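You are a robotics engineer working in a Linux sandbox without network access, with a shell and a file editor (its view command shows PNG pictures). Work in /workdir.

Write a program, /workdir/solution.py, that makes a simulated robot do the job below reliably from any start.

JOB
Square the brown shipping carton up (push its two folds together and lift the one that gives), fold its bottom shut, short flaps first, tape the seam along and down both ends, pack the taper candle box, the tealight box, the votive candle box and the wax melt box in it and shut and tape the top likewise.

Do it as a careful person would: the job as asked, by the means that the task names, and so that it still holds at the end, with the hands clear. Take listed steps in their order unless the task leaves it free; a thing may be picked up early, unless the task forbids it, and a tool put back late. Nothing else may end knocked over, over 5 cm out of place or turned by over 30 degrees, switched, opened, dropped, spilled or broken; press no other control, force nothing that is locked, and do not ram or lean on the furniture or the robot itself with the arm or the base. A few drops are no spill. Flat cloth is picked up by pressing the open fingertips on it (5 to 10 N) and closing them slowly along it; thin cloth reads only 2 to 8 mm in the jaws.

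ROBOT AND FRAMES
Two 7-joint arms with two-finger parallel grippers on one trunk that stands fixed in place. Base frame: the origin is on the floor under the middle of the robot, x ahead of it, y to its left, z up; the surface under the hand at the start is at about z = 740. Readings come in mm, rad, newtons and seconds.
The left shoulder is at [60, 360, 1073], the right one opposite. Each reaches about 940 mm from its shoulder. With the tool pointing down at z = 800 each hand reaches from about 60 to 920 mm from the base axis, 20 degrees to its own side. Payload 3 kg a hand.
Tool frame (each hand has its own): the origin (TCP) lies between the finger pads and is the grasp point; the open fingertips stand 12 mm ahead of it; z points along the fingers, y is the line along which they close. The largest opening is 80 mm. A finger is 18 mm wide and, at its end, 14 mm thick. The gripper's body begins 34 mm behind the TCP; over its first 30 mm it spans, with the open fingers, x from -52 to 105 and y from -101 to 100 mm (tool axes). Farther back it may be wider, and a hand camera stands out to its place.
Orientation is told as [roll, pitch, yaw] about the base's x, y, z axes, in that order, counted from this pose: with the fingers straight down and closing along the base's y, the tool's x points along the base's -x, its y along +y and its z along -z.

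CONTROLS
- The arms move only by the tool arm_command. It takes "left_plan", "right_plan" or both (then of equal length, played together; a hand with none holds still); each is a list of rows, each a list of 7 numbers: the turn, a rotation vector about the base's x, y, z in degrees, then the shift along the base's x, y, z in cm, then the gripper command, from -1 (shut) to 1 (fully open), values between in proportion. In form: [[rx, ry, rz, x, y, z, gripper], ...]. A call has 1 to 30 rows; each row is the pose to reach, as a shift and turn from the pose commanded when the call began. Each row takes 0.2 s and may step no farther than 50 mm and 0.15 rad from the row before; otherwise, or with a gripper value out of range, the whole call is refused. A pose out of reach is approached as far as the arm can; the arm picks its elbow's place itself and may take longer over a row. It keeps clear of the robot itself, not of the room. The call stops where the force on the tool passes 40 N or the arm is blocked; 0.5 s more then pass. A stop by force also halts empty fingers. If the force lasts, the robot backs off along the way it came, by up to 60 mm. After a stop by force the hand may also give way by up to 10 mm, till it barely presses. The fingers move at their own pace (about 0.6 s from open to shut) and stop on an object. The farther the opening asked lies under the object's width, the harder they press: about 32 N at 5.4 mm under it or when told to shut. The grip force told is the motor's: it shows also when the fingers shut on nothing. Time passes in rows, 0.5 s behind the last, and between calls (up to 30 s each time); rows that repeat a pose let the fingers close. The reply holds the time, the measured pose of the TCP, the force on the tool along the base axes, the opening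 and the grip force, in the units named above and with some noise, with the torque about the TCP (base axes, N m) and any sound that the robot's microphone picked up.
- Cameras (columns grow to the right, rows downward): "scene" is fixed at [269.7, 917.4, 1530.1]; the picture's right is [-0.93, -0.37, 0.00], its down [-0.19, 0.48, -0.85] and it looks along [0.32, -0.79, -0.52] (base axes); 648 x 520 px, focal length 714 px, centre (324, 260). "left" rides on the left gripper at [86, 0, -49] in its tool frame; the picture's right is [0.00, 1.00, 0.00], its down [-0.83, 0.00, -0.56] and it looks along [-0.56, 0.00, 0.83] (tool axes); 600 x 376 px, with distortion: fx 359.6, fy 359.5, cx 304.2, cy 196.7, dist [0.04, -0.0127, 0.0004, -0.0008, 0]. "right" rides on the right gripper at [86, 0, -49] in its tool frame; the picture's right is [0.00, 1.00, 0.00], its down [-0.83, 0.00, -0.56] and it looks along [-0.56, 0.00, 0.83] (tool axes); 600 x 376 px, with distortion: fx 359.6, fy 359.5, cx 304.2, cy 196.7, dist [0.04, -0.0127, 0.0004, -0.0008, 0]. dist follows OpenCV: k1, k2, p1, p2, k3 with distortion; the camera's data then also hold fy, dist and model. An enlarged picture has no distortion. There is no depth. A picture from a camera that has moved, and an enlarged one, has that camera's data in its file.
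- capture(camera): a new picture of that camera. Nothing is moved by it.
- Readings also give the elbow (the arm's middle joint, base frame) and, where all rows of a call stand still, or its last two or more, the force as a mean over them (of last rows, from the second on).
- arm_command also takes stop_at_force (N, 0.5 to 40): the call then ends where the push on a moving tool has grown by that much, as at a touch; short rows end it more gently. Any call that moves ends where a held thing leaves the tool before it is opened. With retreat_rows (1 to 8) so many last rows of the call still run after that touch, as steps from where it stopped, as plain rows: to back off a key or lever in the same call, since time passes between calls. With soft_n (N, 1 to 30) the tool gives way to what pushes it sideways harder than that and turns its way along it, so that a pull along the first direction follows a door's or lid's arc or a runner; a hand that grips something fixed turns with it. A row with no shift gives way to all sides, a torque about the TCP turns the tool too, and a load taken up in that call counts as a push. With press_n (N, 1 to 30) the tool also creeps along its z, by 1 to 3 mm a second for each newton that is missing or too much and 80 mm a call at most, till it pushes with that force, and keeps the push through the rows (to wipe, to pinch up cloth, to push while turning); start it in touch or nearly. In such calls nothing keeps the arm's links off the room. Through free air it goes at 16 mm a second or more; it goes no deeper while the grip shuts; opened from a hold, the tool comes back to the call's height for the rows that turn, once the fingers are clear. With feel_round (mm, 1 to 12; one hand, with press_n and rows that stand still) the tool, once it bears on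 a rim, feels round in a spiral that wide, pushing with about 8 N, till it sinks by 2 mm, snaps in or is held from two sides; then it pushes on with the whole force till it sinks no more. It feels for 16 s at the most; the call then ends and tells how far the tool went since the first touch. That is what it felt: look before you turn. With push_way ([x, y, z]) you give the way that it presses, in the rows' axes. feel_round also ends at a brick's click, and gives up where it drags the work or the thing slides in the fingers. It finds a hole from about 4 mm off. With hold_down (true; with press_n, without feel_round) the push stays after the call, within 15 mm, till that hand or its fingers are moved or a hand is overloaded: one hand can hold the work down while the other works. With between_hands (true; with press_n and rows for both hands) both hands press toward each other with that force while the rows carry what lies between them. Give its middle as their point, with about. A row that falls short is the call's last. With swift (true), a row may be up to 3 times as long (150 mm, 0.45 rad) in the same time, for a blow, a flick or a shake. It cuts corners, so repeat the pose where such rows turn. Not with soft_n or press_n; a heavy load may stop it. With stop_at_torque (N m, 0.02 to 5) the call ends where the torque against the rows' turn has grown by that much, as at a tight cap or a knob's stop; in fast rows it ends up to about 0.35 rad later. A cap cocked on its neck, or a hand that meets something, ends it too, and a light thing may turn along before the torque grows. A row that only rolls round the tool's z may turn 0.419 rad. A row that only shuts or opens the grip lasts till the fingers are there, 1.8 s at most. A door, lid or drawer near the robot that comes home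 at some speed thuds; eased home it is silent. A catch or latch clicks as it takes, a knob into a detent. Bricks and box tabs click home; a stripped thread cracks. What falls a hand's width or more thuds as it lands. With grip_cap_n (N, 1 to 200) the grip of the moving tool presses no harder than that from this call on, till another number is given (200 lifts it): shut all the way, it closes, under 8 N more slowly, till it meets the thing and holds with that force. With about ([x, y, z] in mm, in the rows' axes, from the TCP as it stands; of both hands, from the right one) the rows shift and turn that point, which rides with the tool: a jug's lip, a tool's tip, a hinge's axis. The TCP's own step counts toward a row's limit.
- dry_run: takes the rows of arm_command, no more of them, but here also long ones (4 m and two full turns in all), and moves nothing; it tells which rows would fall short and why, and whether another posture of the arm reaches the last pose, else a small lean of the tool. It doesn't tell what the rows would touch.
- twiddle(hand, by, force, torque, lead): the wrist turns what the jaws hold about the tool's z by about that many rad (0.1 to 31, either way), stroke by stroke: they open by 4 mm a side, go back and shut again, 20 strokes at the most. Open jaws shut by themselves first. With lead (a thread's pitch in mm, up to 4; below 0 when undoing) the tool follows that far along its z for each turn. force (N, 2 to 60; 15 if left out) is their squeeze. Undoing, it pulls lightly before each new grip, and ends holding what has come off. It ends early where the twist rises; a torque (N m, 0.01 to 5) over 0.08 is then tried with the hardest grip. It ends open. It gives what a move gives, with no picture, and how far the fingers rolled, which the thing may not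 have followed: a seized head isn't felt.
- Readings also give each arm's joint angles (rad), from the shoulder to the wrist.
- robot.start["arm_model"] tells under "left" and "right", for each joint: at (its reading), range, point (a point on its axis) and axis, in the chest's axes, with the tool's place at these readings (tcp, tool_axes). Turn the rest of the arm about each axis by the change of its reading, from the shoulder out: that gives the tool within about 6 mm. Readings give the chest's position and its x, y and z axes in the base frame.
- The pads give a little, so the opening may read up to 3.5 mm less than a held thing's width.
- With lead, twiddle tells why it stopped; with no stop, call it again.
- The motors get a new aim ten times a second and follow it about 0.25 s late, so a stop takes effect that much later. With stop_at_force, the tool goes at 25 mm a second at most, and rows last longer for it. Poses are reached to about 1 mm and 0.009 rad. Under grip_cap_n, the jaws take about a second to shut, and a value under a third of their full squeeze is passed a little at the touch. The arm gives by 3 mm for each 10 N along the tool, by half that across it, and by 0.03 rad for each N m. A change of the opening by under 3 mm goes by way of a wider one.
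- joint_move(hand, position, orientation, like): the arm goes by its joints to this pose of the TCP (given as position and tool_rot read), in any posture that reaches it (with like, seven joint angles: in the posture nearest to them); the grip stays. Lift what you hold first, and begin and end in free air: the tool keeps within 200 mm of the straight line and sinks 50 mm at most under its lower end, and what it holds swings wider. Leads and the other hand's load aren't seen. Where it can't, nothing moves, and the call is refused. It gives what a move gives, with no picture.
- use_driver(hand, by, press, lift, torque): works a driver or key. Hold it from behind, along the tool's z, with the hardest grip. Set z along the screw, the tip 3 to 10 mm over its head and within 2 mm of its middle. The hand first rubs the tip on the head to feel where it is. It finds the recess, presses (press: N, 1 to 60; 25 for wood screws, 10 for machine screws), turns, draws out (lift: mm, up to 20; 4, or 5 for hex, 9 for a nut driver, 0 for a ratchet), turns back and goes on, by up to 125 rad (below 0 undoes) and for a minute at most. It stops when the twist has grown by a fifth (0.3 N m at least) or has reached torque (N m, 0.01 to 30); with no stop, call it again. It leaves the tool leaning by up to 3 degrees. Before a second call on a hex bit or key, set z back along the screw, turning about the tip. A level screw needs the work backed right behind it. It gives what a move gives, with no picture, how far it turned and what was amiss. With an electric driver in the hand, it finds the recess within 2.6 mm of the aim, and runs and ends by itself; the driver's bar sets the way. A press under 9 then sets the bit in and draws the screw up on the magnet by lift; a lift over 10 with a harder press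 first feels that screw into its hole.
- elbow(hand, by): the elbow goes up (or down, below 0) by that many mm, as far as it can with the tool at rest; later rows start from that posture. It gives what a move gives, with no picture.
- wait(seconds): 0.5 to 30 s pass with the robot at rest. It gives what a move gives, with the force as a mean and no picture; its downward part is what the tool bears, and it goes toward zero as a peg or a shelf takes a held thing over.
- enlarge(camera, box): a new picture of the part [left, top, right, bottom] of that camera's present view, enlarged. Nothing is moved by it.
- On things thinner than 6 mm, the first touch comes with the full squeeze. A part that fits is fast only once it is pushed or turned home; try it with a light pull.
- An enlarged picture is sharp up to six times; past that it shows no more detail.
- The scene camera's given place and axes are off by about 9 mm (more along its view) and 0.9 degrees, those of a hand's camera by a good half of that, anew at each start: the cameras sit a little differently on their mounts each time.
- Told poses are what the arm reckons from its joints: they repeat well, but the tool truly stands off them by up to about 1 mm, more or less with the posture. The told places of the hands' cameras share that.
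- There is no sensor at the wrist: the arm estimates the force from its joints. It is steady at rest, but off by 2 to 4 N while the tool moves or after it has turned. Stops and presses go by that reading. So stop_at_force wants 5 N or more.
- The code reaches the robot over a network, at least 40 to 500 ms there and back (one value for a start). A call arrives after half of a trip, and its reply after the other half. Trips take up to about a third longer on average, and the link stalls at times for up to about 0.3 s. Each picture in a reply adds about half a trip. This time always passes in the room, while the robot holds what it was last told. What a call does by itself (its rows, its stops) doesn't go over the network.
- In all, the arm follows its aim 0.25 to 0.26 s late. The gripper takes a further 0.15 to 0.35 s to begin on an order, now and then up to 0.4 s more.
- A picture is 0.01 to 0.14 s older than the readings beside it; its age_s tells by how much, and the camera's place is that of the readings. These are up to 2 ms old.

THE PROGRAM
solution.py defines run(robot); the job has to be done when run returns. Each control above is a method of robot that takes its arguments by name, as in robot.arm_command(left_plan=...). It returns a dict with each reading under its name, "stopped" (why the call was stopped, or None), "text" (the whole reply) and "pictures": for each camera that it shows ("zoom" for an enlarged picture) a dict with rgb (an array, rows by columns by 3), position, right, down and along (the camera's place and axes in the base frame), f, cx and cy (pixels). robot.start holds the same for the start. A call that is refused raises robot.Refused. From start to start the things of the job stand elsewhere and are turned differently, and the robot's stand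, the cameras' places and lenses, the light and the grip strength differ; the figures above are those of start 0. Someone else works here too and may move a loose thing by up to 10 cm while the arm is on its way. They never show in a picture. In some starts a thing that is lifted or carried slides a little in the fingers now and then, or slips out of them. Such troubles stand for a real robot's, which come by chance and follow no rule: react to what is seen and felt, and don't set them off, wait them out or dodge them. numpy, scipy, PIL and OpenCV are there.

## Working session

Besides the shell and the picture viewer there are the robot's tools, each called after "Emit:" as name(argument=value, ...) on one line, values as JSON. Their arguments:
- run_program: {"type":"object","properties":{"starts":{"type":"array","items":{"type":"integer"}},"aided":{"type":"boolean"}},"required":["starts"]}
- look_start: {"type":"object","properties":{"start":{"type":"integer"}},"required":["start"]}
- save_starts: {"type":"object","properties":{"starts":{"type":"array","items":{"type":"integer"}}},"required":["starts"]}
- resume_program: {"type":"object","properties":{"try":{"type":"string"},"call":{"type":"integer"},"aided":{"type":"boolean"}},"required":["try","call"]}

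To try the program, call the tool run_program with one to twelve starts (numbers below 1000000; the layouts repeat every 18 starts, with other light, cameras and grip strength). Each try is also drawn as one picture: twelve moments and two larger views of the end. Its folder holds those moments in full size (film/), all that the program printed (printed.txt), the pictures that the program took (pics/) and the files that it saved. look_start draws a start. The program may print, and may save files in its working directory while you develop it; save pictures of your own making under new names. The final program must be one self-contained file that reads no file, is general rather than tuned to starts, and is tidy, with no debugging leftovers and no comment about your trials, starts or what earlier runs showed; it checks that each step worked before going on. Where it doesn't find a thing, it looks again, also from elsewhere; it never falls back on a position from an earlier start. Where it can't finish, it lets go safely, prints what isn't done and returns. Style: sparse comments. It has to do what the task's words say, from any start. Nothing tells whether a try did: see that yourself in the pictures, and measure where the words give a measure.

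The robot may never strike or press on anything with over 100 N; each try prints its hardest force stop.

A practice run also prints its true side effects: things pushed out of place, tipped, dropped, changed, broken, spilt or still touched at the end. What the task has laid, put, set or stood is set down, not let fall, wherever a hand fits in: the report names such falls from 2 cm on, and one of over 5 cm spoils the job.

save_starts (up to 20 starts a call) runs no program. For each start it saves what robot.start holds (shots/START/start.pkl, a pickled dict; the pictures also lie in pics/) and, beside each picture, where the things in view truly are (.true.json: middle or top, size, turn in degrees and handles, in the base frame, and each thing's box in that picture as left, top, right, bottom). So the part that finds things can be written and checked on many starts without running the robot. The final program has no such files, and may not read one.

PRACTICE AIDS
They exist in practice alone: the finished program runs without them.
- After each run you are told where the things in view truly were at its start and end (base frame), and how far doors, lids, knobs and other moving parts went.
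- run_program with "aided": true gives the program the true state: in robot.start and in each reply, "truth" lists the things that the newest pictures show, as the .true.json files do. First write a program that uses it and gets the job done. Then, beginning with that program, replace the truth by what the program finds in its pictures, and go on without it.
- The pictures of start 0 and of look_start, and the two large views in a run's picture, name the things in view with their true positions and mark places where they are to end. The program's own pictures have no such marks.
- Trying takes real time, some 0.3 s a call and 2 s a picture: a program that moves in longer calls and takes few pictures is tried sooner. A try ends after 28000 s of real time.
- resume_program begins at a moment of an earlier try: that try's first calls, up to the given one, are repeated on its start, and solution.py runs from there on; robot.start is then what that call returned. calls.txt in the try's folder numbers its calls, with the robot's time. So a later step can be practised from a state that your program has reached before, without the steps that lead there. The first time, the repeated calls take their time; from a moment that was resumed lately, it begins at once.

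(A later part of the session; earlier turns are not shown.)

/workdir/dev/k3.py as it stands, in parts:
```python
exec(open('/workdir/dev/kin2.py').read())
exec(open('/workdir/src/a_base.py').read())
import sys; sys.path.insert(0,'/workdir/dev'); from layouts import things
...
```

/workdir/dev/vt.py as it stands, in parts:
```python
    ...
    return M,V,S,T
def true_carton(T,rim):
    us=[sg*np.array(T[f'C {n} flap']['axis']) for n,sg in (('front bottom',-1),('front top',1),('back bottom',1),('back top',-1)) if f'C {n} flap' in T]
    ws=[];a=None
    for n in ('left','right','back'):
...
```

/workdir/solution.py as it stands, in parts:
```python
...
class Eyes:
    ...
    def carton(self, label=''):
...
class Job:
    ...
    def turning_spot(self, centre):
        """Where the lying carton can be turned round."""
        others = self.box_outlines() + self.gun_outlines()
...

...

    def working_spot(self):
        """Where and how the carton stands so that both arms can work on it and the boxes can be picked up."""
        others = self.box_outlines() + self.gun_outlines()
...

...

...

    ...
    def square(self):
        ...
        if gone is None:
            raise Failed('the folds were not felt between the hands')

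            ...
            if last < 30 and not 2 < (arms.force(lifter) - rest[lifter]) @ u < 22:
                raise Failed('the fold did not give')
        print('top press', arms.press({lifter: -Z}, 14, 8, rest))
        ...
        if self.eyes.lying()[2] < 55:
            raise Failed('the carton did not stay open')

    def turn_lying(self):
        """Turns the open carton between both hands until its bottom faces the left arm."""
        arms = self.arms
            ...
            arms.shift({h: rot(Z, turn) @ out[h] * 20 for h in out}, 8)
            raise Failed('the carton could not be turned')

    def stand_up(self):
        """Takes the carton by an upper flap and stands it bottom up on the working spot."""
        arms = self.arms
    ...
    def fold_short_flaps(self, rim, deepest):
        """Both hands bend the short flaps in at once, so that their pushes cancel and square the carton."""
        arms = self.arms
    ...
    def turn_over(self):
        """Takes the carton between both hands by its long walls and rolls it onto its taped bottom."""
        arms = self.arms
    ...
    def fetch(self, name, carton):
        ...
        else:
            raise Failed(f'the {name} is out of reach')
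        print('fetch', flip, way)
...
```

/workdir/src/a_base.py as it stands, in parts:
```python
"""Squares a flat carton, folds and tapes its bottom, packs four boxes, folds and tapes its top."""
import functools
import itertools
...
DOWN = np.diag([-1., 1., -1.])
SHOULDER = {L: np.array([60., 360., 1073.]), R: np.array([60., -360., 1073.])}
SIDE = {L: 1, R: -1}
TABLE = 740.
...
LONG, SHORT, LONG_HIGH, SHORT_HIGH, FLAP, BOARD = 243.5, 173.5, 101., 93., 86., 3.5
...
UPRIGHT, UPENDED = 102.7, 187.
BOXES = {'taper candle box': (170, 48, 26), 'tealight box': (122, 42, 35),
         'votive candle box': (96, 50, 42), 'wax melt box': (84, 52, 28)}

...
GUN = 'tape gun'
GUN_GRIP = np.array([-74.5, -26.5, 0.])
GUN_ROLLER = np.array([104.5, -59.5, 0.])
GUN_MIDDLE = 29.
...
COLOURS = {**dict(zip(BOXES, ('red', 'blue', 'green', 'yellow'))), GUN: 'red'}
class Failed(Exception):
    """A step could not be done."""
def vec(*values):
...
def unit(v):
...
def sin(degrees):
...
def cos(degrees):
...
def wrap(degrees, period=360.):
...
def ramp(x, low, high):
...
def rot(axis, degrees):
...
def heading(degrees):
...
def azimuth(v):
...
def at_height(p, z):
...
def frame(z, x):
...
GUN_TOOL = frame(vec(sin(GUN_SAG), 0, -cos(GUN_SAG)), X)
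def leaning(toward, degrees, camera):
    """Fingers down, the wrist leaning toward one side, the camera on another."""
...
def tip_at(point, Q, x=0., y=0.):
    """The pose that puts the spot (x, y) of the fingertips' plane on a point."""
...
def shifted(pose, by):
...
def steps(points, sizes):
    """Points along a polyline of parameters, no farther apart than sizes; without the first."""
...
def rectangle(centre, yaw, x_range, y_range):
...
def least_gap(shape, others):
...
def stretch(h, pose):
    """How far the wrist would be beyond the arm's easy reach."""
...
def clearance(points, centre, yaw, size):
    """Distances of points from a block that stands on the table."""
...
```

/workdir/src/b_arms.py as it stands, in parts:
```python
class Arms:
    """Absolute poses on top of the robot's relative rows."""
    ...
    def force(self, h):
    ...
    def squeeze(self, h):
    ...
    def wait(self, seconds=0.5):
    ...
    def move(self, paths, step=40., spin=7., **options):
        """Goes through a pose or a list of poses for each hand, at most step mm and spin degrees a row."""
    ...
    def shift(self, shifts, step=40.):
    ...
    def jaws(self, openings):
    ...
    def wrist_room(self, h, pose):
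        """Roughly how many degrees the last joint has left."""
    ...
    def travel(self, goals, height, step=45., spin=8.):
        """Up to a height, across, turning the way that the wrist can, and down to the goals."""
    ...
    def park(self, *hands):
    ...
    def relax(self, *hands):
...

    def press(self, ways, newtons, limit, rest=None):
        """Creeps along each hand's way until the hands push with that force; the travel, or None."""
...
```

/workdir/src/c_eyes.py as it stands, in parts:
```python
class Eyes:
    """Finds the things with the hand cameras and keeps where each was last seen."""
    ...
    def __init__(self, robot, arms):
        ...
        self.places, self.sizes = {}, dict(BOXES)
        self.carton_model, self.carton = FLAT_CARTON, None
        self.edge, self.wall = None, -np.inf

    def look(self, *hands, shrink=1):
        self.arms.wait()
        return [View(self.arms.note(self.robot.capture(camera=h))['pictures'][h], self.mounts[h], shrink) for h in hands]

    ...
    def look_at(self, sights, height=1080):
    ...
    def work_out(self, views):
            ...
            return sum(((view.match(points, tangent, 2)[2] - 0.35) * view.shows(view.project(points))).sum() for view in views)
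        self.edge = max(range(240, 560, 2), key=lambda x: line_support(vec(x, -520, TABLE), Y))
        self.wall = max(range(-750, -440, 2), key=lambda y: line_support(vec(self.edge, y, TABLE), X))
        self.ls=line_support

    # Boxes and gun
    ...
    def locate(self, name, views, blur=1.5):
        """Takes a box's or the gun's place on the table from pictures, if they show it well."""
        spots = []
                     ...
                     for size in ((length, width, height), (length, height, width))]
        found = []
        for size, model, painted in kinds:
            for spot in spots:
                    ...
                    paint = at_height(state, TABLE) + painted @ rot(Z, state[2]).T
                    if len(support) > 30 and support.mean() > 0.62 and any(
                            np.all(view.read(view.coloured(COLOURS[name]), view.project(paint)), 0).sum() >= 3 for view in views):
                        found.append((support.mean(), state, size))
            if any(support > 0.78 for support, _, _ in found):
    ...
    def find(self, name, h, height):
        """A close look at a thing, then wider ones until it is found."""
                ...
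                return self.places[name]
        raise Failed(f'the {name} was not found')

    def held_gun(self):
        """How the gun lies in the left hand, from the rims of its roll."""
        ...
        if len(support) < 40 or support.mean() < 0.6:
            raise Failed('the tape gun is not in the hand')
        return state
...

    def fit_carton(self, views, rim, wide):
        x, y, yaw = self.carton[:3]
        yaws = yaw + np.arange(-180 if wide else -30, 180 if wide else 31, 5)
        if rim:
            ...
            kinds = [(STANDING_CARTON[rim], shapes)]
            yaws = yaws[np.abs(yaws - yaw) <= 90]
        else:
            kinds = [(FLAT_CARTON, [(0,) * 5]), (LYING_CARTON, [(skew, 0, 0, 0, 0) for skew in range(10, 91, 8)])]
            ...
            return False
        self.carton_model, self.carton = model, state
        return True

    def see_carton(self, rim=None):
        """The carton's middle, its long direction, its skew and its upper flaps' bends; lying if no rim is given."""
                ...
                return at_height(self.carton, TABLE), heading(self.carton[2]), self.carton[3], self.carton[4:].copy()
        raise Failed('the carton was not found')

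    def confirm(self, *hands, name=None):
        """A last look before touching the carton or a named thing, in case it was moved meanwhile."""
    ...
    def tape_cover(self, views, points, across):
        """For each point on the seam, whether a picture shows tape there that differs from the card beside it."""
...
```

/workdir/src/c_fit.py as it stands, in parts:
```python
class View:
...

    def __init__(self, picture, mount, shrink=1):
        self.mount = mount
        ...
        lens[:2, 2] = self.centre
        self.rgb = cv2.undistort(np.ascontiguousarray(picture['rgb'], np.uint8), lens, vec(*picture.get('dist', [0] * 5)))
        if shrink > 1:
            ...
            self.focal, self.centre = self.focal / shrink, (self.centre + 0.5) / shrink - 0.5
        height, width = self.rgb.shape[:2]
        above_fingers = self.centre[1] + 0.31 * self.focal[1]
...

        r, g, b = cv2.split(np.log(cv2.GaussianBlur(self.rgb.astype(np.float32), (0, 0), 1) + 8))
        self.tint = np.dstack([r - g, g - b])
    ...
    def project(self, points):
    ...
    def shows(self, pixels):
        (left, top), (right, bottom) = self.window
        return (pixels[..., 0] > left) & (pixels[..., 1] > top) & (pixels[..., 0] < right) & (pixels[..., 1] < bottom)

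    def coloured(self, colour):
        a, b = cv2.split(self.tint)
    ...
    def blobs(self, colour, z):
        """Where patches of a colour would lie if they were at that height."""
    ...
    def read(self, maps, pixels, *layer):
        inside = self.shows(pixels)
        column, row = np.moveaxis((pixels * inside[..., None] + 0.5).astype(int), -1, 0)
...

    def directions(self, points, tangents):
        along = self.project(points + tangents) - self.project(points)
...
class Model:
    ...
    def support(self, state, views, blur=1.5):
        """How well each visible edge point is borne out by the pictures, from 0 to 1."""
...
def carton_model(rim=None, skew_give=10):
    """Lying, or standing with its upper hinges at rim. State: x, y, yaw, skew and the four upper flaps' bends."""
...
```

View /workdir/v/m.png

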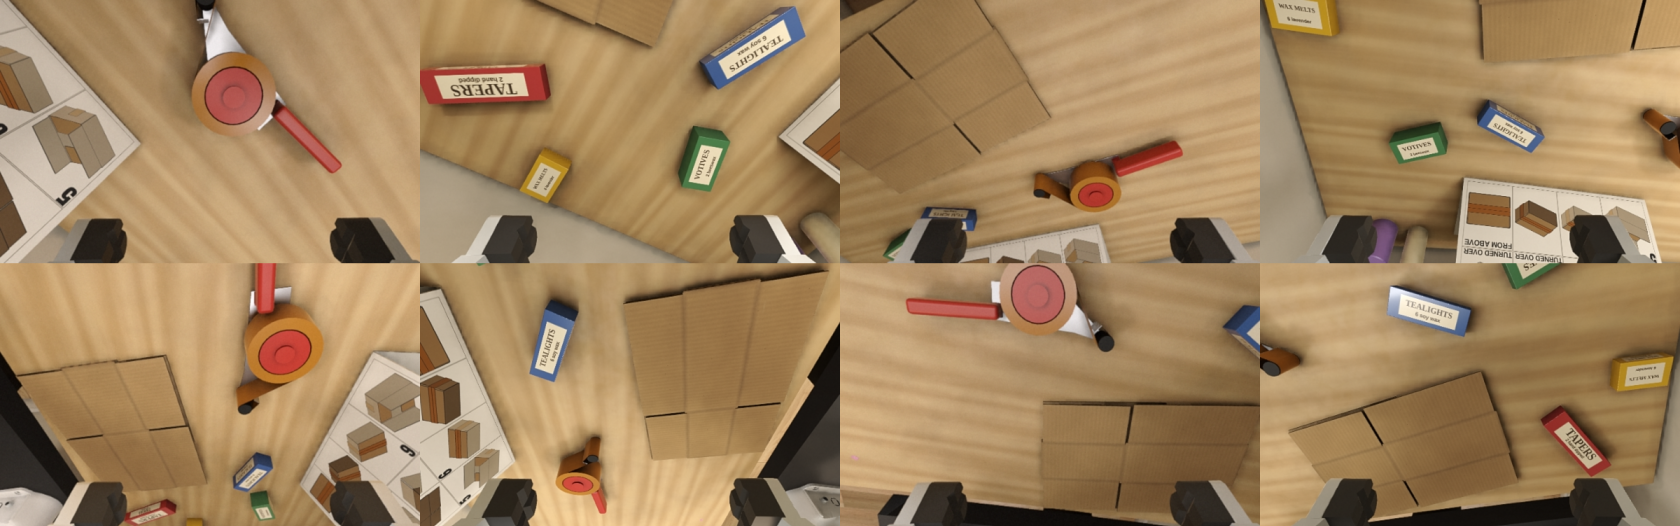

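```bash
cd /workdir && python3 - <<'E'
s=open('src/c_fit.py').read()
s=s.replace("def __init__(self, picture, mount, shrink=1):","def __init__(self, picture, mount, opening=80., shrink=1):")
a=s.index("        height, width = self.rgb"); b=s.index("        r, g, b = cv2.split(np.log(cv2.GaussianBlur(self.rgb.astype(np.float32), (0, 0), 1)")
s=s[:a]+'''        rows, columns = np.indices(self.rgb.shape[:2])
        aside = np.abs(columns - self.centre[0]) / self.focal[0]
        fingers = (rows > self.centre[1] + 0.27 * self.focal[1]) & (aside > opening / 216 - 0.07) & (aside < opening / 160 + 0.35)
        self.clear = cv2.erode(self.rgb.any(2).astype(np.uint8), np.ones((9, 9)), borderValue=0).astype(bool) & ~fingers

'''+s[b:]
s=s.replace("""        self.rgb = cv2.undistort(np.ascontiguousarray(picture['rgb'], np.uint8), lens""","""        self.rgb = cv2.undistort(np.maximum(picture['rgb'], 1).astype(np.uint8), lens""")
a=s.index("        (left, top), (right, bottom)"); b=s.index("    def coloured")
s=s[:a]+"        return self.read(self.clear, pixels)[0]\n\n"+s[b:]
a=s.index("        inside = self.shows(pixels)"); b=s.index("    def directions")
s=s[:a]+'''        column, row = [np.clip(pixels[..., i] + 0.5, 0, self.clear.shape[1 - i] - 1).astype(int) for i in (0, 1)]
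        return maps[(*layer, row, column)], self.clear[row, column]

'''+s[b:]
open('src/c_fit.py','w').write(s)
s=open('src/c_eyes.py').read()
s=s.replace("        self.ls=line_support\n","").replace("range(240, 560, 2)","range(200, 560, 2)")
s=s.replace("""[h], self.mounts[h], shrink) for h in hands]""","""[h], self.mounts[h], self.arms.width(h), shrink)
                for h in hands]""")
a=s.index("                    if len(support) > 30"); b=s.index("                        found.append((support")
s=s[:a]+'''                    right, shown = np.hstack([view.read(mask, view.project(paint)) for view, mask in zip(views, masks)])
                    if len(support) > 30 and support.mean() > 0.62 and right[shown].sum() > 0.4 * shown.sum():
'''+s[b:]
s=s.replace("        found = []\n        for size, model, painted","        found, masks = [], [view.coloured(COLOURS[name]) for view in views]\n        for size, model, painted")
open('src/c_eyes.py','w').write(s)
E
cat > src/d_job.py <<'E'


class Job:
    """Each step looks first, does what is still missing and raises Failed if that did not work."""

    # Box: place along the seam, turn of the hand from the seam, grip off the box's middle, the box it lies on.
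    PACKING = {'taper candle box': (30, 47, 0, None), 'tealight box': (30, 47, 0, 'taper candle box'),
               'votive candle box': (-33, 133, 32, None), 'wax melt box': (-33, 133, 28, 'votive candle box')}

    def __init__(self, robot):
        self.arms = Arms(robot)
        self.eyes = Eyes(robot, self.arms)
        self.gun_home = self.gun_hold = self.gun_as_taken = None
        self.box_in_hand = None

    def plan(self):
        part = functools.partial
        return [('finding the things', self.eyes.survey),
                ('squaring the carton', self.square),
                ('standing it bottom up', self.stand_up),
                ('folding and taping the bottom', part(self.shut, UPENDED)),
                ('turning it over', self.turn_over),
                *[(f'packing the {name}', part(self.pack, name)) for name in BOXES],
                ('folding and taping the top', part(self.shut, UPRIGHT)),
                ('taking the hands away', part(self.arms.park, L, R))]

    def let_go(self):
        """Puts down what is held and takes the hands out of the work."""
        arms = self.arms
        for h in (R, L):
            if (self.gun_hold if h == L else self.box_in_hand) is None and arms.opening[h] < 10:
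                arms.jaws({h: arms.width(h) + 15})
        arms.withdraw()
        if self.box_in_hand:
            self.set_aside()
        if self.gun_hold:
            arms.park(R)
            self.return_gun()
        arms.park(L, R)

    # Where things go

    def outlines(self):
        shapes = []
        for name, place in self.eyes.places.items():
            if name == GUN:
                shapes += [rectangle(place, place[2], (-57, 120), (-73, 56)), rectangle(place, place[2], (-192, -57), (-45, -12))]
            else:
                shapes.append(rectangle(place, place[2], *[(-side / 2, side / 2) for side in self.eyes.sizes[name][:2]]))
        return shapes

    def turning_spot(self):
        """Where the lying carton can be turned round."""
        rims = np.concatenate([np.linspace(r, np.roll(r, 1, 0), 12).reshape(-1, 2) for r in self.outlines()])

        def cost(p):
            room = np.linalg.norm(rims - p[:2], axis=1).min()
            return 10 * max(0, 200 - room) + 3 * max(0, 225 - room) + abs(p[0] - 520) + 0.5 * abs(p[1] - 110)
        return min((vec(x, y, TABLE) for x in self.eyes.edge + np.arange(85, 290, 10) for y in range(-60, 300, 10)), key=cost)

    def working_spot(self):
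        """Where and how the carton stands so that both arms can work on it and the boxes can be picked up."""
        others = self.outlines()
        hands = [rectangle(place, place[2], (-55, 55), (-105, 105)) for name, place in self.eyes.places.items() if name != GUN]

        def seam(p):
            return azimuth(p - SHOULDER[L]) + 58

        def cost(p):
            outline = rectangle(p, seam(p), (-125, 125), (-90, 90))
            reach = np.linalg.norm((p - SHOULDER[L])[:2])
            return (10 * max(0, 45 - least_gap(outline, others)) + 3 * max(0, 15 - least_gap(outline, hands))
                    + abs(reach - 545) + 0.3 * abs(p[1] - 40))
        spot = min((vec(x, y, TABLE) for x in self.eyes.edge + np.arange(100, 300, 10) for y in range(-40, 260, 10)), key=cost)
        return spot, seam(spot)

    # Squaring

    def square(self):
        arms = self.arms
        centre, u, skew, _ = self.eyes.see_carton()
        if skew > 55:
            return
        w = np.cross(Z, u)
        stopper, lifter = (L, R) if u[1] < 0 else (R, L)
        others = self.outlines()

        def room(offset):
            fingers = ((288, 325), (offset - 12, offset + 12)), ((-170, -120), (offset - 42, offset + 42))
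            return min(10, *[least_gap(rectangle(centre, azimuth(u), *f), others) for f in fingers]) - abs(offset) / 20
        centre = centre + w * max(range(-20, 21, 5), key=room)
        floor = {L: 0., R: 0.}

        def stop(s, z, tilt):
            return tip_at(centre + u * s + Z * (z + floor[stopper]), leaning(-u, tilt, -u), x=9)

        def hook(s, z, tilt):
            Q = leaning(u, tilt, -w * np.sign(w[0]))
            return tip_at(centre + u * s + Z * (z + floor[lifter]), Q, y=40 * np.sign(Q[:, 1] @ u))

        def folds(a, closer):
            """The hands at the two folds with the carton open by a degrees."""
            give = max(0, 21 - 69 * cos(a) / sin(a))
            return {stopper: stop(-139 + closer - give, 0.8, 5 + 22 * ramp(a, 25, 60)),
                    lifter: hook(122 - closer + 170 * cos(a) + 3 * ramp(a, 40, 90), 3.9 + 170 * sin(a), 6 - 5 * ramp(a, 60, 90))}

        start = max(2, skew)
        arms.opening.update({stopper: 40, lifter: 80})
        beside = {stopper: stop(-150, 4, 0), lifter: hook(300, 5, 6) if start < 6 else folds(start, -8)[lifter]}
        arms.travel({h: shifted(pose, Z * 50) for h, pose in beside.items()}, TABLE + 220)
        self.eyes.confirm(L, R)
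        arms.go(beside, 15)
        for h, clear in [(stopper, 4), (lifter, 5 - 14 * sin(6))][:2 if start < 6 else 1]:
            gone = arms.press({h: -Z}, 5, 9, 'the table')
            floor[h] = clear - gone + 1.5
            arms.shift({h: Z * gone})
        arms.go(folds(start, -7), 5)
        rest = arms.at_rest()
        arms.go(folds(start, 0), 2)
        closer = arms.press({stopper: u, lifter: -u}, 7 if start < 6 else 3, 7, 'the folds', rest)
        for first, last in itertools.pairwise([start] + [a for a in (12, 20, 28, 90) if a > start]):
            poses = [folds(a, closer) for a in steps([first, last], 2)]
            arms.go({h: [pose[h] for pose in poses] for h in (L, R)})
            if last < 30 and not 1.5 < (arms.force(lifter) - rest[lifter]) @ u < 25:
                raise Failed('the fold did not give')
        arms.press({lifter: -Z}, 14, 10, 'the raised fold', rest)
        arms.go({stopper: [stop(-190, 5, 27), stop(-215, 70, 20), stop(-330, 130, 20), stop(-350, 260, 10)]}, 25)

        # Card springs back, so the creases are bent well past square.
        top = arms.aim[lifter]
        for arc in ([(90, 0), (105, 0), (131, 2)], [(131, 2), (90, 2), (75, 5), (62, 13)]):
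            arms.go({lifter: [shifted(top, 170 * (u * cos(a) + Z * (sin(a) - 1)) + Z * up) for a, up in steps(arc, (2.5, 9))]})
            arms.wait(6)
        arms.shift({lifter: Z * 60 + u * 5}, 15)
        self.eyes.carton[3] = 68
        if self.eyes.see_carton()[2] < 55:
            raise Failed('the carton did not stay open')

    def turn_lying(self):
        """Turns the open carton between both hands until its bottom faces the left arm."""
        arms = self.arms
        for attempt in range(3):
            centre, u, skew, _ = self.eyes.see_carton()
            turn = wrap(180 - azimuth(u))
            spot = self.turning_spot()
            if abs(turn) < 15 and np.linalg.norm(spot - centre) < 60:
                return
            top = centre + u * 170 * cos(skew) + Z * (170 * sin(skew) - 3)
            left = np.sign((rot(Z, turn / 2) @ u)[1])
            out = {L: u * left, R: -u * left}
            beside = {h: (top + out[h] * (158 if out[h] @ u < 0 else 151), frame(-Z, out[h])) for h in out}
            arms.opening.update({L: 80, R: 80})
            arms.travel({h: shifted(beside[h], Z * 60) for h in out}, TABLE + 260)
            self.eyes.confirm(L, R)
            arms.go(beside, 20)
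            rest = arms.at_rest()
            arms.shift({h: -15 * out[h] for h in out}, 5)
            arms.press({h: -out[h] for h in out}, 4, 14, 'the carton', rest)
            held = dict(arms.aim)
            ways = [(centre + (spot - centre) * ramp(t, 0, 0.35), rot(Z, turn * ramp(t, 0.15, 1))) for t in np.linspace(0, 1, 40)]
            self.eyes.carton[:3] = *spot[:2], 180
            arms.go({h: [(p + T @ (held[h][0] - centre), T @ held[h][1]) for p, T in ways] for h in out}, 15)
            arms.shift({h: rot(Z, turn) @ out[h] * 20 for h in out}, 8)
        raise Failed('the carton could not be turned')

    def stand_up(self):
        """Takes the carton by an upper flap and stands it bottom up on the working spot."""
        arms = self.arms
        if self.eyes.posture(UPENDED, None) == UPENDED:
            return
        self.turn_lying()
        centre, u, skew, _ = self.eyes.see_carton()
        w = np.cross(Z, u)
        grip, Q = centre + u * (170 * cos(skew) - 30) + Z * (170 * sin(skew) + 5) - w * 118, frame(w, u)
        arms.opening[L] = 40
        arms.travel({L: (grip - w * 70, Q)}, TABLE + 260)
        self.eyes.confirm(L, R)
        arms.go({L: (grip, Q)}, 12)
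        arms.grip(L, BOARD, 'the flap')
        pivot = centre + w * 136.5
        arms.go({L: [(pivot + rot(-u, 90 * t) @ (grip - pivot) - w * 200 * t + Z * 12 * ramp(t, 0, 0.3), rot(-u, 90 * t) @ Q)
                     for t in np.linspace(0, 1, 30)]})
        spot, seam = self.working_spot()
        p, Q = arms.aim[L]
        turn = rot(Z, wrap(seam + 8 - azimuth(-u)))
        self.eyes.expect(UPENDED, spot, seam + 8)
        arms.go({L: (at_height(spot + turn @ w * 84, p[2]), turn @ Q)}, 12, 3)
        arms.shift({L: -Z * 12}, 3)
        arms.jaws({L: 30})
        arms.shift({L: Z * 50}, 15)
        self.eyes.see_carton()

    # Folding

    def shut(self, rim):
        for _ in range(9):
            right, far, left, near = self.eyes.see_carton()[3]
            if min(left, right) > 64 and self.taped(rim):
                return
            if max(left, right) < 15 and min(far, near) < 50:
                self.fold_short_flaps(rim)
            elif left < 33:
                self.fold_long_flap(L, rim)
            elif right < 33:
                self.fold_long_flap(R, rim)
            else:
                self.tape(rim)
        raise Failed('the flaps did not stay shut')

    def fold_short_flaps(self, rim):
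        """Both hands bend the short flaps in at once, so that their pushes cancel and square the carton."""
        arms = self.arms
        centre, s, skew, _ = self.eyes.see_carton()
        normal = rot(Z, skew - 90) @ s
        deepest = {L: 120, R: 120} if rim == UPENDED else {L: 108, R: 102}

        def pose(h, bend, reach):
            side = SIDE[h]
            bend = min(bend, deepest[h])
            inward = -side * unit(normal + (s - normal) * ramp(bend, 0, 80))
            Q = frame(-Z, side * rot(Z, 70) @ s)
            point = (centre + side * s * LONG / 2 + Z * (rim - 4.5) + reach * (Z * cos(bend) + inward * sin(bend))
                     + 2 * (Z * sin(bend) - inward * cos(bend)))
            return tip_at(point, Q, y=54 * np.sign(Q[:, 1] @ inward))

        arms.opening.update({L: 80, R: 80})
        arms.travel({h: pose(h, -14, 130) for h in (L, R)}, TABLE + rim + 150)
        self.eyes.confirm(L, R)
        arms.go({h: pose(h, -24, 64) for h in (L, R)}, 15)
        arc = steps([(-24, 64), (0, 60), (90, 59), (105, 60), (120, 64), (90, 59), (60, 66), (30, 120)], (5, 8))
        arms.go({h: [pose(h, *a) for a in arc] for h in (L, R)})

    def fold_long_flap(self, h, rim):
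        """A fingertip takes the flap down by its edge. The other hand keeps the short flaps down till it covers them."""
        arms = self.arms
        centre, s, _, bends = self.eyes.see_carton()
        k = np.cross(Z, s)
        start, edge, inward = bends[2 if h == L else 0] - 1, FLAP - 3, -SIDE[h] * k

        def holder(along, up, roll):
            Q = rot(-k, roll) @ leaning(-k, 28, k)
            return tip_at(centre + s * along + k * 4 + Z * (rim + up), Q, x=-9, y=-54 * np.sign(Q[:, 1] @ s))

        def folder(bend, reach):
            point = (centre - inward * SHORT / 2 + s * (132 if h == L else 0) + Z * rim
                     + reach * (Z * cos(bend) + inward * sin(bend)) + 2 * (Z * sin(bend) - inward * cos(bend)))
            return tip_at(point, leaning(-inward, 20, -inward))

        def fold(*arc):
            arms.go({h: [folder(*a) for a in steps(arc, (3, 4))]})

        first = h == L and start < 25
        arms.opening.update({L: 80, R: 80})
        arms.travel({h: folder(start, 125), **({R: holder(-72, 120, 15)} if first else {})}, TABLE + rim + 150)
        self.eyes.confirm(L, R)
        if first:
            arms.go({R: holder(-72, 55, 15)}, 15)
            way = (-72, 55, 15), (-66, 22, 15), (-47, 20, 15), (-48, 0, 13), (-54, -6.5, 0)
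            arms.go({R: [holder(*a) for a in steps(way, (4, 4, 2))]})
        fold((start, 100), (start, edge), (48, edge))
        if first:
            arms.go({R: [shifted(arms.aim[R], Z * 36 - k * 8), shifted(arms.aim[R], Z * 105 - k * 35)]}, 12)
            arms.shift({R: Z * 20 - k * 120})
        fold((48, edge), (89, edge), (89, edge), (89, edge), (70, edge + 1), (55, edge + 5), (45, 115))

    # Taping

    def gun_pose(self, hub, turn):
        p, Q = self.gun_hold or (GUN_GRIP, GUN_TOOL)
        return hub + turn @ p, turn @ Q

    def gun_lying(self, place, up=0.):
        return self.gun_pose(at_height(place, TABLE + GUN_MIDDLE + up), rot(Z, place[2]))

    def gun_upright(self, roller, s, lean, pry=0.):
        """The gun nose down, leaning toward s; pry turns the hand further, to press the roller on a wall."""
        k = np.cross(Z, s)
        turn = rot(k, lean) @ np.column_stack([-Z, -s, k])
        p, Q = self.gun_pose(roller - turn @ GUN_ROLLER, turn)
        return p, rot(k, pry) @ Q

    def gun_swing(self, s):
        """The gun's way from over its place to upright beside the carton."""
        return [self.gun_lying(self.gun_home, 290)] + [(vec(560, 360, 1220), self.gun_upright(Z, s, lean)[1]) for lean in (50, 0)]

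    def check_gun(self):
        """Measures how far the gun has slid and swung in the fingers."""
        x, y, _, z, pitch, _ = self.eyes.held_gun() - self.gun_as_taken
        hub = rot(Y, -pitch) @ (vec(x, y, z) - GUN_GRIP)
        grip = vec(-np.sqrt(hub[0] ** 2 + hub[1] ** 2 - GUN_GRIP[1] ** 2), GUN_GRIP[1], -hub[2])
        self.gun_hold = grip, rot(Y, -pitch) @ GUN_TOOL
        return np.linalg.norm(grip - GUN_GRIP) + abs(pitch)

    def take_gun(self):
        arms = self.arms
        self.gun_home = self.eyes.find(GUN, L, 1040)
        arms.opening[L] = 40
        arms.travel({L: self.gun_lying(self.gun_home, 70)}, 1000)
        self.eyes.confirm(L, name=GUN)
        arms.go({L: self.gun_lying(self.gun_home)}, 10)
        arms.grip(L, 22, 'the tape gun')
        self.gun_as_taken = self.eyes.held_gun()
        if np.abs(self.gun_as_taken).max() > 7:
            raise Failed('the tape gun sits badly in the hand')
        self.gun_hold = GUN_GRIP, GUN_TOOL
        arms.shift({L: Z * 30}, 6)
        self.check_gun()

    def return_gun(self):
        arms = self.arms
        if arms.width(L) > 10:
            if arms.aim[L][1][2, 2] > -0.6:
                arms.go({L: self.gun_swing(heading(25))[1::-1]}, 35, 6)
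            arms.go({L: self.gun_lying(self.gun_home, 40)}, 35, 6)
            self.check_gun()
            arms.go({L: self.gun_lying(self.gun_home, 1)}, 5)
        self.gun_hold = None
        arms.jaws({L: 40})
        arms.shift({L: Z * 70 - heading(self.gun_home[2]) * 15}, 12)

    def tape(self, rim):
        """One strip: up the near wall, along the seam, down the far wall, while the right hand holds the flaps."""
        arms = self.arms
        centre, s, _, bends = self.eyes.see_carton()
        k = np.cross(Z, s)
        gap_middle = FLAP * (sin(bends[0]) - sin(bends[2])) / 2
        here = -160, 90, 0, 0

        def holder(along, across, up, side, tilt):
            toward = rot(Z, side) @ s
            return tip_at(centre + s * along + k * across + Z * (rim + up), leaning(toward, tilt, toward), x=9)

        def roller(along, up, lean, pry):
            return self.gun_upright(centre + s * along - k * 2 + Z * (rim + up), s, lean, pry)

        def roll(*way, pace=4):
            nonlocal here
            arms.go({L: [roller(*a) for a in steps([here, *way], (pace, pace, 3, 3))]})
            here = way[-1]

        arms.park(R)
        self.take_gun()
        arms.go({L: self.gun_swing(s) + [roller(*here)]}, 35, 6)
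        if self.check_gun() > 16:
            raise Failed('the tape gun slid in the hand')
        arms.opening[R] = 80
        roll((-165, 20, 0, 0), pace=15)
        arms.travel({R: holder(80, gap_middle, 110, -8, 10)}, TABLE + rim + 120)
        self.eyes.confirm(R)
        roll((-160, -44, 0, 0), pace=15)
        arms.go({R: holder(80, gap_middle, 32, -8, 10)}, 5, stop_at_force=20)
        arms.opening[R] = 64
        way = (80, gap_middle, 32, -8, 10), (80, 0, 5, -45, 30), (80, 0, -6, -45, 30)
        arms.go({R: [holder(*a) for a in steps(way, 3)]})

        self.check_gun()
        roll((-136, -47, 0, 0), (-133, -47, 0, -11), (-133, -8, 0, -11), (-138, -8, 0, 0), pace=2.5)
        roll((-138, 10, 0, 0), (-124, 26, 0, 0), (-112, 24, 0, 0))
        self.check_gun()
        roll((-112, 10, 0, 0), (-55, 10, 0, 0), pace=3)
        arms.go({R: [holder(80, 0, 20, -45, 30), holder(90, -150, 35, -45, 30), holder(-20, -220, 40, -90, 25)]})
        roll((112, 9, 40, 0), pace=3)
        arms.go({R: holder(-55, -50, 20, -90, 25)})
        arms.go({R: holder(-55, -50, -5.5, -90, 25)}, 5)
        self.check_gun()
        roll((122, 12, 48, 0), (136, 5, 50, 0), (139, -10, 50, 0))
        roll((133, -10, 50, 13), (133, -47, 50, 13), (138, -47, 50, 0), pace=2.5)

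        arms.sounds.clear()
        for cut in ((138, -78, 50, 0), (137, -78, 38, 0), (138, -78, 30, 0)):
            if 'snap' not in arms.sounds:
                roll(cut)
        roll((160, -50, 40, 0), (175, 50, 25, 0), pace=8)
        arms.shift({R: Z * 40}, 10)
        arms.park(R)
        self.return_gun()

    def taped(self, rim):
        """Looks whether tape lies along the whole seam and down both end walls."""
        centre, s, _, _ = self.eyes.see_carton()
        k = np.cross(Z, s)
        seam = self.eyes.tape_cover(self.eyes.views, centre + Z * (rim + 2) + np.outer(np.arange(-110, 111, 5), s), k)
        ends = {h: centre - SIDE[h] * s * (LONG + BOARD) / 2 + Z * rim for h in (L, R)}
        views = self.eyes.look_at({h: (ends[h] - Z * 30, azimuth(s) + turn, 40, 230) for h, turn in ((L, -30), (R, 140))},
                                  TABLE + rim + 100)
        tabs = [self.eyes.tape_cover([view], ends[h] - np.outer(np.arange(10, 42, 3), Z), k) for h, view in zip((L, R), views)]
        return min(part.mean() for part in (seam, *tabs)) > 0.85

    # Turning over

    def turn_over(self):
        """Takes the carton between both hands by its long walls and rolls it onto its taped bottom."""
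        arms = self.arms
        if self.eyes.posture(UPRIGHT, UPENDED) == UPRIGHT:
            return
        centre, s, _, _ = self.eyes.see_carton()
        k = np.cross(Z, s)

        def pose(h, out, up, roll, tilt):
            side = SIDE[h] * k
            Q = rot(k, roll) @ rot(s, SIDE[h] * tilt) @ frame(-side, -Z)
            return tip_at(centre + side * (out + 9 * abs(sin(tilt))) + Z * up, Q)

        def both(*way, sizes=(10, 10, 6, 3)):
            arms.go({h: [pose(h, *a) for a in steps(way, sizes)] for h in (L, R)})

        wall = (SHORT + BOARD) / 2
        arms.opening.update({L: 80, R: 80})
        arms.travel({h: pose(h, wall + 40, 290, 0, 60) for h in (L, R)}, 1030)
        self.eyes.confirm(L, R)
        both((wall + 40, 290, 0, 60), (wall + 25, 200, 0, 28), (wall + 20, 118, 0, 28), sizes=(20, 20, 6, 5))
        rest = arms.at_rest()
        both((wall + 20, 118, 0, 28), (wall, 118, 0, 28), sizes=5)
        out = wall - arms.press({L: -k, R: k}, 10, 12, 'the carton', rest)
        self.eyes.expect(UPRIGHT, centre, azimuth(s))
        both((out, 118, 0, 28), (out, 240, 0, 0), (out, 240, 180, 0), (out, 120, 180, -20), (out, 84, 180, -20))
        arms.press({L: -Z, R: -Z}, 3, 24)
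        arms.shift({L: k * 25, R: -k * 25}, 5)
        both((wall + 25, 80, 180, -20), (wall + 70, 200, 180, -35), (wall + 110, 300, 180, -70), sizes=(20, 20, 6, 5))
        self.eyes.see_carton()

    # Packing

    @staticmethod
    def box_grip(place, top, flip=0., offset=0., skew=0., pitch=0., roll=0.):
        lie = place[2] + flip
        return (at_height(place, TABLE + top - 9 + abs(roll) / 4) - heading(lie) * offset,
                rot(Z, lie + skew) @ rot(X, roll) @ rot(Y, pitch) @ DOWN)

    def blocks(self, but):
        eyes = self.eyes
        return [(place, place[2], (240, 150, 58) if name == GUN else eyes.sizes[name])
                for name, place in eyes.places.items() if name != but] + [(eyes.carton, eyes.carton[2], (255, 185, 195))]

    def hand_fits(self, pose, opening, blocks):
        """Whether the right hand is in reach and clear of the table, the wall and the blocks."""
        fingers = [(x, y, 12) for x in (-9, 9) for y in (opening / 2, opening / 2 + 14)]
        body = [(x, y, z) for x in (-24, 24) for y in (60, 104) for z in (-30, -95)]
        rest = [(-56, 20, -41), (109, 20, -35), (-60, 30, -200), (60, 30, -200), (0, 65, -200)]
        half = np.array(fingers + body + rest)
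        points = pose[0] + np.r_[half, half * (1, -1, 1)] @ pose[1].T
        return self.arms.wrist_room(R, pose) > 15 and stretch(R, pose) < 0 and 3 <= min(
            points[:, 2].min() - TABLE + 2, points[:, 1].min() - self.eyes.wall, *[clearance(points, *b).min() for b in blocks])

    def pick(self, name, grip, opening, offset, pitch):
        arms = self.arms
        arms.opening[R] = opening
        arms.travel({R: shifted(grip, Z * 60)}, TABLE + 230)
        self.eyes.confirm(R, name=name)
        arms.go({R: grip}, 5, stop_at_force=12)
        arms.grip(R, self.eyes.sizes[name][1], f'the {name}')
        self.box_in_hand = name, offset, pitch
        arms.shift({R: Z * 15}, 5)
        self.check_box()

    def check_box(self):
        name = self.box_in_hand[0]
        if self.arms.width(R) < 15:
            self.box_in_hand = None
            raise Failed(f'the {name} slipped out')

    def set_down(self, pose):
        """Lowers the box until it bears and lets go; False if something is in the way."""
        arms = self.arms
        self.check_box()
        arms.move({R: shifted(pose, -Z * 4)}, 5, stop_at_force=7)
        self.check_box()
        if arms.pose(R)[0][2] > pose[0][2] + 17:
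            raise Failed(f'the {self.box_in_hand[0]} met something on its way down')
        arms.jaws({R: arms.width(R) + 10})
        self.box_in_hand = None

    def set_aside(self):
        """Puts the held box on a free spot where it is easy to grip."""
        name, offset, pitch = self.box_in_hand
        blocks = self.blocks(name)

        def cost(p):
            room = min(clearance(at_height(p, TABLE + 20), *b) - (50 if b[2][2] > 100 else 0) for b in blocks)
            return 5 * max(0, 100 - room) + np.linalg.norm(p[:2] - (620, -280))
        place = min((vec(x, y, 0 if pitch < 0 else 120) for x in self.eyes.edge + np.arange(100, 400, 20)
                     for y in np.arange(self.eyes.wall + 130, -100, 20)), key=cost)
        pose = self.box_grip(place, self.eyes.sizes[name][2], 0, offset, 0, pitch)
        self.arms.travel({R: shifted(pose, Z * 40)}, TABLE + 140)
        self.set_down(pose)
        self.eyes.places[name] = place
        self.arms.shift({R: Z * 60})

    def fetch(self, name):
        """Takes a box that can't be gripped squarely in any way that fits, and sets it aside."""
        place, size, blocks = self.eyes.places[name], self.eyes.sizes[name], self.blocks(name)
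        ways = itertools.product((0, 180), (0, -25, 25), (0, -14, 14, -27, 27), (0, -15, 15, -30, 30, 45), (0, -7, 7, -14, 14))
        for way in sorted(ways, key=lambda way: np.abs(way) @ (0, 0.2, 1, 0.5, 2)):
            grip = self.box_grip(place, size[2], *way)
            opening = min(80, size[1] + 18 + abs(way[2]) * 0.7)
            underside = grip[0] + vec((-52, 0, -45), (105, 0, -39)) @ grip[1].T
            if self.hand_fits(grip, opening, blocks) and clearance(underside, place, place[2], size).min() > 2:
                self.pick(name, grip, opening, way[1], way[3])
                return self.set_aside()
        raise Failed(f'the {name} is out of reach')

    def pack(self, name):
        arms, eyes = self.arms, self.eyes
        along, yaw, offset, under = self.PACKING[name]
        centre, s, _, _ = eyes.see_carton()
        arms.park(L)
        for attempt in range(3):
            try:
                place = eyes.find(name, R, TABLE + 240)
            except Failed:
                if eyes.in_carton(name):
                    return
                raise
            _, width, height = eyes.sizes[name]
            top = 2 * BOARD + (eyes.sizes[under][2] if under else 0) + height
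            pitch = 7 if top < 40 else 0
            grips = [self.box_grip(place, height, flip, offset, 0, pitch) for flip in (0, 180)]
            grips = [grip for grip in grips if self.hand_fits(grip, width + 18, self.blocks(name))]
            if grips:
                break
            self.fetch(name)
        else:
            raise Failed(f'the {name} could not be gripped')
        self.pick(name, max(grips, key=lambda grip: arms.wrist_room(R, grip)), width + 18, offset, pitch)
        Q = rot(Z, azimuth(s) + yaw) @ rot(Y, pitch) @ DOWN
        goal = at_height(centre + s * along + Q[:, 2] * 50, TABLE + max(32, top - 9))
        arms.travel({R: (at_height(goal, TABLE + 245), Q)}, TABLE + 260)
        eyes.confirm(R)
        self.set_down((goal, Q))
        arms.shift({R: Z * 200}, 20)
        if not eyes.in_carton(name):
            raise Failed(f'the {name} is not in the carton')


def run(robot):
    job = Job(robot)
    plan = job.plan()
    for done, (_, step) in enumerate(plan):
        for attempt in range(4):
            try:
                step()
                break
            except (Failed, robot.Refused) as trouble:
                print(f'{plan[done][0].capitalize()}: {trouble}.')
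                for _ in range(2):
                    with contextlib.suppress(Failed, robot.Refused):
                        job.let_go()
                        break
        else:
            print('Not done: ' + '; '.join(what for what, _ in plan[done:]) + '.')
            return
E
python3 - <<'E'
s=open('src/a_base.py').read().replace("import functools","import contextlib\nimport functools"); open('src/a_base.py','w').write(s)
s=open('src/b_arms.py').read()
a=s.index("    def press(")
s=s[:a]+'''    def withdraw(self):
        """Lifts low hands straight up, one at a time."""
        for h in sorted((L, R), key=lambda h: -self.pose(h)[0][2]):
            p, Q = self.aim[h]
            if p[2] < 1020:
                self.move({h: (at_height(p, 1020), Q)}, 20)

    def grip(self, h, width, what):
        self.jaws({h: 0})
        if not max(0.6, width - 6) < self.width(h) < width + 6:
            raise Failed(f'{what} was not gripped')

    def at_rest(self):
        self.wait()
        return {h: self.force(h) for h in (L, R)}

    def press(self, ways, newtons, limit, what=None, rest=None):
        """Creeps along each hand's way until the hands push with that force, and tells how far that was."""
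        rest = rest or self.at_rest()
        gone = 0.
        while True:
            push = np.mean([(rest[h] - self.force(h)) @ way for h, way in ways.items()])
            if push >= newtons - 0.5 or (gone >= limit and not what):
                return gone
            if gone >= limit:
                raise Failed(f'{what} could not be felt')
            step = np.clip((newtons - push) / 3.3, 0.8, 3)
            self.go({h: [shifted(self.aim[h], way * step)] * 3 for h, way in ways.items()})
            gone += step
'''
open('src/b_arms.py','w').write(s)
s=open('src/c_eyes.py').read()
s=s.replace("self.carton_model, self.carton = FLAT_CARTON, None\n","self.carton_model, self.carton, self.rim = FLAT_CARTON, None, None\n        self.views, self.seen_at = [], None\n")
s=s.replace("    def fit_carton(self, views, rim, wide):\n        x, y, yaw = self.carton[:3]\n","""    def expect(self, rim, centre, yaw):
        self.rim, self.carton = rim, vec(*centre[:2], yaw, 90, 0, 0, 0, 0)

    def fit_carton(self, views, rim, wide):
        x, y, yaw = self.carton[:3]
""")
s=s.replace("        self.carton_model, self.carton = model, state\n","        self.carton_model, self.carton, self.rim = model, state, rim\n")
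s=s.replace("            yaws = yaws[np.abs(yaws - yaw) <= 90]\n","            yaws = range(-65, 115, 5) if wide else yaws\n")
a=s.index("    def see_carton"); b=s.index("    def confirm")
s=s[:a]+'''    def see_carton(self, *other_rims):
        """The carton's middle, its long direction, its skew and its upper flaps' bends."""
        for turn, slope, distance in ((0, 38, 480), (-35, 30, 520), (25, 40, 520)):
            if self.seen_at == self.arms.last['clock']:
                break
            target = at_height(self.carton, TABLE + (self.rim - 40 if self.rim else 85 * sin(self.carton[3])))
            if not self.rim:
                target += heading(self.carton[2]) * 85 * cos(self.carton[3])
            self.views = self.look_at({L: (target, turn - 35, slope, distance), R: (target, turn + 145, slope, distance)})
            self.arms.relax(L, R)
            if any(self.fit_carton(self.views, rim, wide) for rim in (self.rim, *other_rims) for wide in (False, True)):
                self.seen_at = self.arms.last['clock']
                for name in list(self.places):
                    self.locate(name, self.views)
        if self.seen_at != self.arms.last['clock']:
            raise Failed('the carton was not found')
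        return at_height(self.carton, TABLE), heading(self.carton[2]), self.carton[3], self.carton[4:].copy()

    def posture(self, wanted, former):
        """How the carton stands now, in case an earlier attempt to turn it broke off."""
        self.see_carton(*{wanted, former} - {self.rim})
        return self.rim

    def in_carton(self, name):
        centre, s = at_height(self.carton, TABLE + 40), heading(self.carton[2])
        for bearing in (90, 0):
            view, = self.look_at({R: (centre, self.carton[2] + bearing, 5, 330)}, TABLE + 250)
            if any(clearance(p, centre, azimuth(s), (LONG, SHORT, 99)) < 0 for p in view.blobs(COLOURS[name], centre[2])):
                self.places.pop(name, None)
                return True
        return False

'''+s[b:]
open('src/c_eyes.py','w').write(s)
E
cat > src/z_dev.py <<'E'


import pickle, base64, time, traceback
np.set_printoptions(precision=1, suppress=True, linewidth=200)
_count = [0]; _truth = {}; _pics = {}
def dbg(*a):
    with open('dbg.txt', 'a') as f: print(_count[0], *a, file=f)
def _hook(cls, name):
    old = getattr(cls, name)
    def deco(f): setattr(cls, name, lambda self, *a, **k: f(old, self, *a, **k))
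    return deco
@_hook(Arms, 'note')
def _(old, self, reply):
    _count[0] += 1
    extra = [l[:150] for l in reply['text'].split('\n') if not l.startswith(('clock', 'left_', 'right_', 'chest')) and 'joints allow' not in l and 'stops so far' not in l and 'as much as was asked' not in l and l != 'taken' and l.strip()]
    extra = [l.replace('hand out of reach, approached as far as the arm can', 'SHORT').replace('(1 is at the shoulder)', '') for l in extra if 'mean over' not in l and not l.endswith('can: row 1')]
    if extra: dbg('!!', *extra)
    _truth.update({t['name'].replace('brown shipping carton', 'C').replace('red tape', 'tape'): t for t in reply.get('truth') or []})
    _pics.update(reply.get('pictures') or {})
    if 'left_position' in reply:
        with open('log.txt', 'a') as f:
            for h in (L, R): print(_count[0], h[0], *[np.round(reply[h + k], d).tolist() for k, d in (('_position', 0), ('_tool_rot', 2), ('_force', 1), ('_joint angles', 2), ('_elbow', 0), ('_grip_width', 1))], file=f)
    return old(self, reply)
@_hook(Eyes, 'look')
def _(old, self, *hands, **k):
    _truth.clear(); _pics.clear()
    v = old(self, *hands, **k)
    who = [f.name for f in traceback.extract_stack() if f.name not in ('_', '<lambda>', 'look_at')][-1]
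    pickle.dump(dict(pics=_pics, truth=_truth, poses={h: self.arms.pose(h) for h in (L, R)}, widths={h: self.arms.width(h) for h in (L, R)}, eyes=_state(self)), open(f'look_{_count[0]:03d}_{who}.pkl', 'wb'))
    return v
def _state(e): return {k: v for k, v in vars(e).items() if k in ('mounts', 'places', 'sizes', 'carton', 'rim', 'edge', 'wall')}
@_hook(Eyes, 'fit_carton')
def _(old, self, views, rim, wide):
    ok = old(self, views, rim, wide); t = true_carton(_truth, rim)
    dbg('C', *([self.carton.round(), f'{self.carton_model.support(self.carton, views).mean():.2f}', *(['err', (self.carton - t)[:4]] if t is not None else [])] if ok else ['NOT FOUND', rim, wide, t]))
    return ok
@_hook(Eyes, 'find')
def _(old, self, name, *a):
    p = old(self, name, *a); t = _truth.get(name)
    dbg('found', name, p, *([(p - t['centre'] - rot(Z, t['yaw']) @ vec(36.5, 9.6, 0) * (name == GUN))[:2], round(wrap(p[2] - t['yaw'], 180), 1)] if t else []))
    return p
@_hook(Eyes, 'confirm')
def _(old, self, *hands, name=None):
    views = self.look(*hands, shrink=2)
    model, state = (self.model(name), self.places[name]) if name else (self.carton_model, self.carton)
    s = model.support(state, views, 3); dbg('confirm', name, len(s), f'{s.sum() / max(1, len(s)):.2f}')
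def _tell(cls, name, show):
    @_hook(cls, name)
    def _(old, self, *a, **k):
        r = old(self, *a, **k); dbg(name, *show(self, a, r)); return r
_tell(Eyes, 'survey', lambda s, a, r: [s.edge, s.wall, *s.mounts.values(), *[p.round() for p in s.places.values()]])
_tell(Eyes, 'held_gun', lambda s, a, r: [r])
_tell(Eyes, 'tape_cover', lambda s, a, r: [''.join('.#'[int(x)] for x in r)])
_tell(Arms, 'press', lambda s, a, r: [a[1], round(r, 1)])
_tell(Arms, 'grip', lambda s, a, r: [s.width(a[0]), s.squeeze(a[0])])
_tell(Job, 'turning_spot', lambda s, a, r: [r[:2]])
_tell(Job, 'working_spot', lambda s, a, r: [r[0][:2], round(r[1])])
_tell(Job, 'set_down', lambda s, a, r: [s.arms.pose(R)[0] - a[0][0]])
def save_state(j, what):
    dbg('==', what, 't', round(j.arms.last['clock']))
    pickle.dump(dict(eyes=_state(j.eyes), stage=_stage[0], count=_count[0]), open(f'state_{_count[0]}.pkl', 'wb'))
for _n in ('fold_short_flaps', 'fold_long_flap', 'tape', 'fetch', 'taped'):
    _hook(Job, _n)(lambda old, self, *a, n=_n: (save_state(self, n), old(self, *a))[1])
_stage = [0]
@_hook(Job, 'plan')
def _(old, self):
    def wrapped(i, what, step):
        def go():
            _stage[0] = i; save_state(self, what)
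            try: step()
            except Exception as e:
                dbg('FAILED', repr(e), [f'{f.name}:{f.lineno}' for f in traceback.extract_tb(e.__traceback__) if f.name not in ('_', '<lambda>', 'go')])
                _fails[0] += 1
                if _fails[0] > DEV['fails']: raise Halt
                raise
        return what, go
    first = 0
    if DEV['resume']:
        st = pickle.loads(base64.b64decode(DEV['resume'])); vars(self.eyes).update(st['eyes']); first = st['stage']; _count[0] = st['count']
    return [wrapped(i, *p) for i, p in enumerate(old(self))][first:DEV['until']]
_fails = [0]
class Halt(Exception): pass
_run = run
def run(robot):
    try: _run(robot)
    except Halt: print('halted at call', _count[0])
E
cat > mk <<'E'
#!/usr/bin/env python3
"""./mk final | ./mk [fails=N] [until=N] [resume=runs/x/state_N.pkl] [extra=file]"""
import sys,base64,os,py_compile
os.chdir('/workdir')
s=''.join(open(f'src/{n}.py').read() for n in ('a_base','b_arms','c_fit','c_eyes','d_job'))
if sys.argv[1:]!=['final']:
    o=dict(a.split('=') for a in sys.argv[1:]); v=open('dev/vt.py').read()
    s+='\n\n'+v[v.index('def true_carton'):].split('\n#END')[0]+open('src/z_dev.py').read()
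    s+='DEV = %r\n'%dict(fails=int(o.get('fails',0)),until=int(o.get('until',99)),resume='resume' in o and base64.b64encode(open(o['resume'],'rb').read()))
    if 'extra' in o: s+=open(o['extra']).read()
open('solution.py','w').write(s); py_compile.compile('solution.py',doraise=True)
E
echo '#END' >> dev/vt.py; grep -h "flap width\|gun slip" runs/04[56]*/printed.txt | head -3; ./mk fails=0; python3 -m pyflakes solution.py 2>&1 | grep -v redefinition | head
```

```text
flap width 3.3 22.1
   gun slip [ 6.6  0.8 -1.5] w 21.8 F 21.6
   gun slip [ 5.7 -0.2 -1.2] w 21.8 F 21.3
python3.13: No module named pyflakes
```

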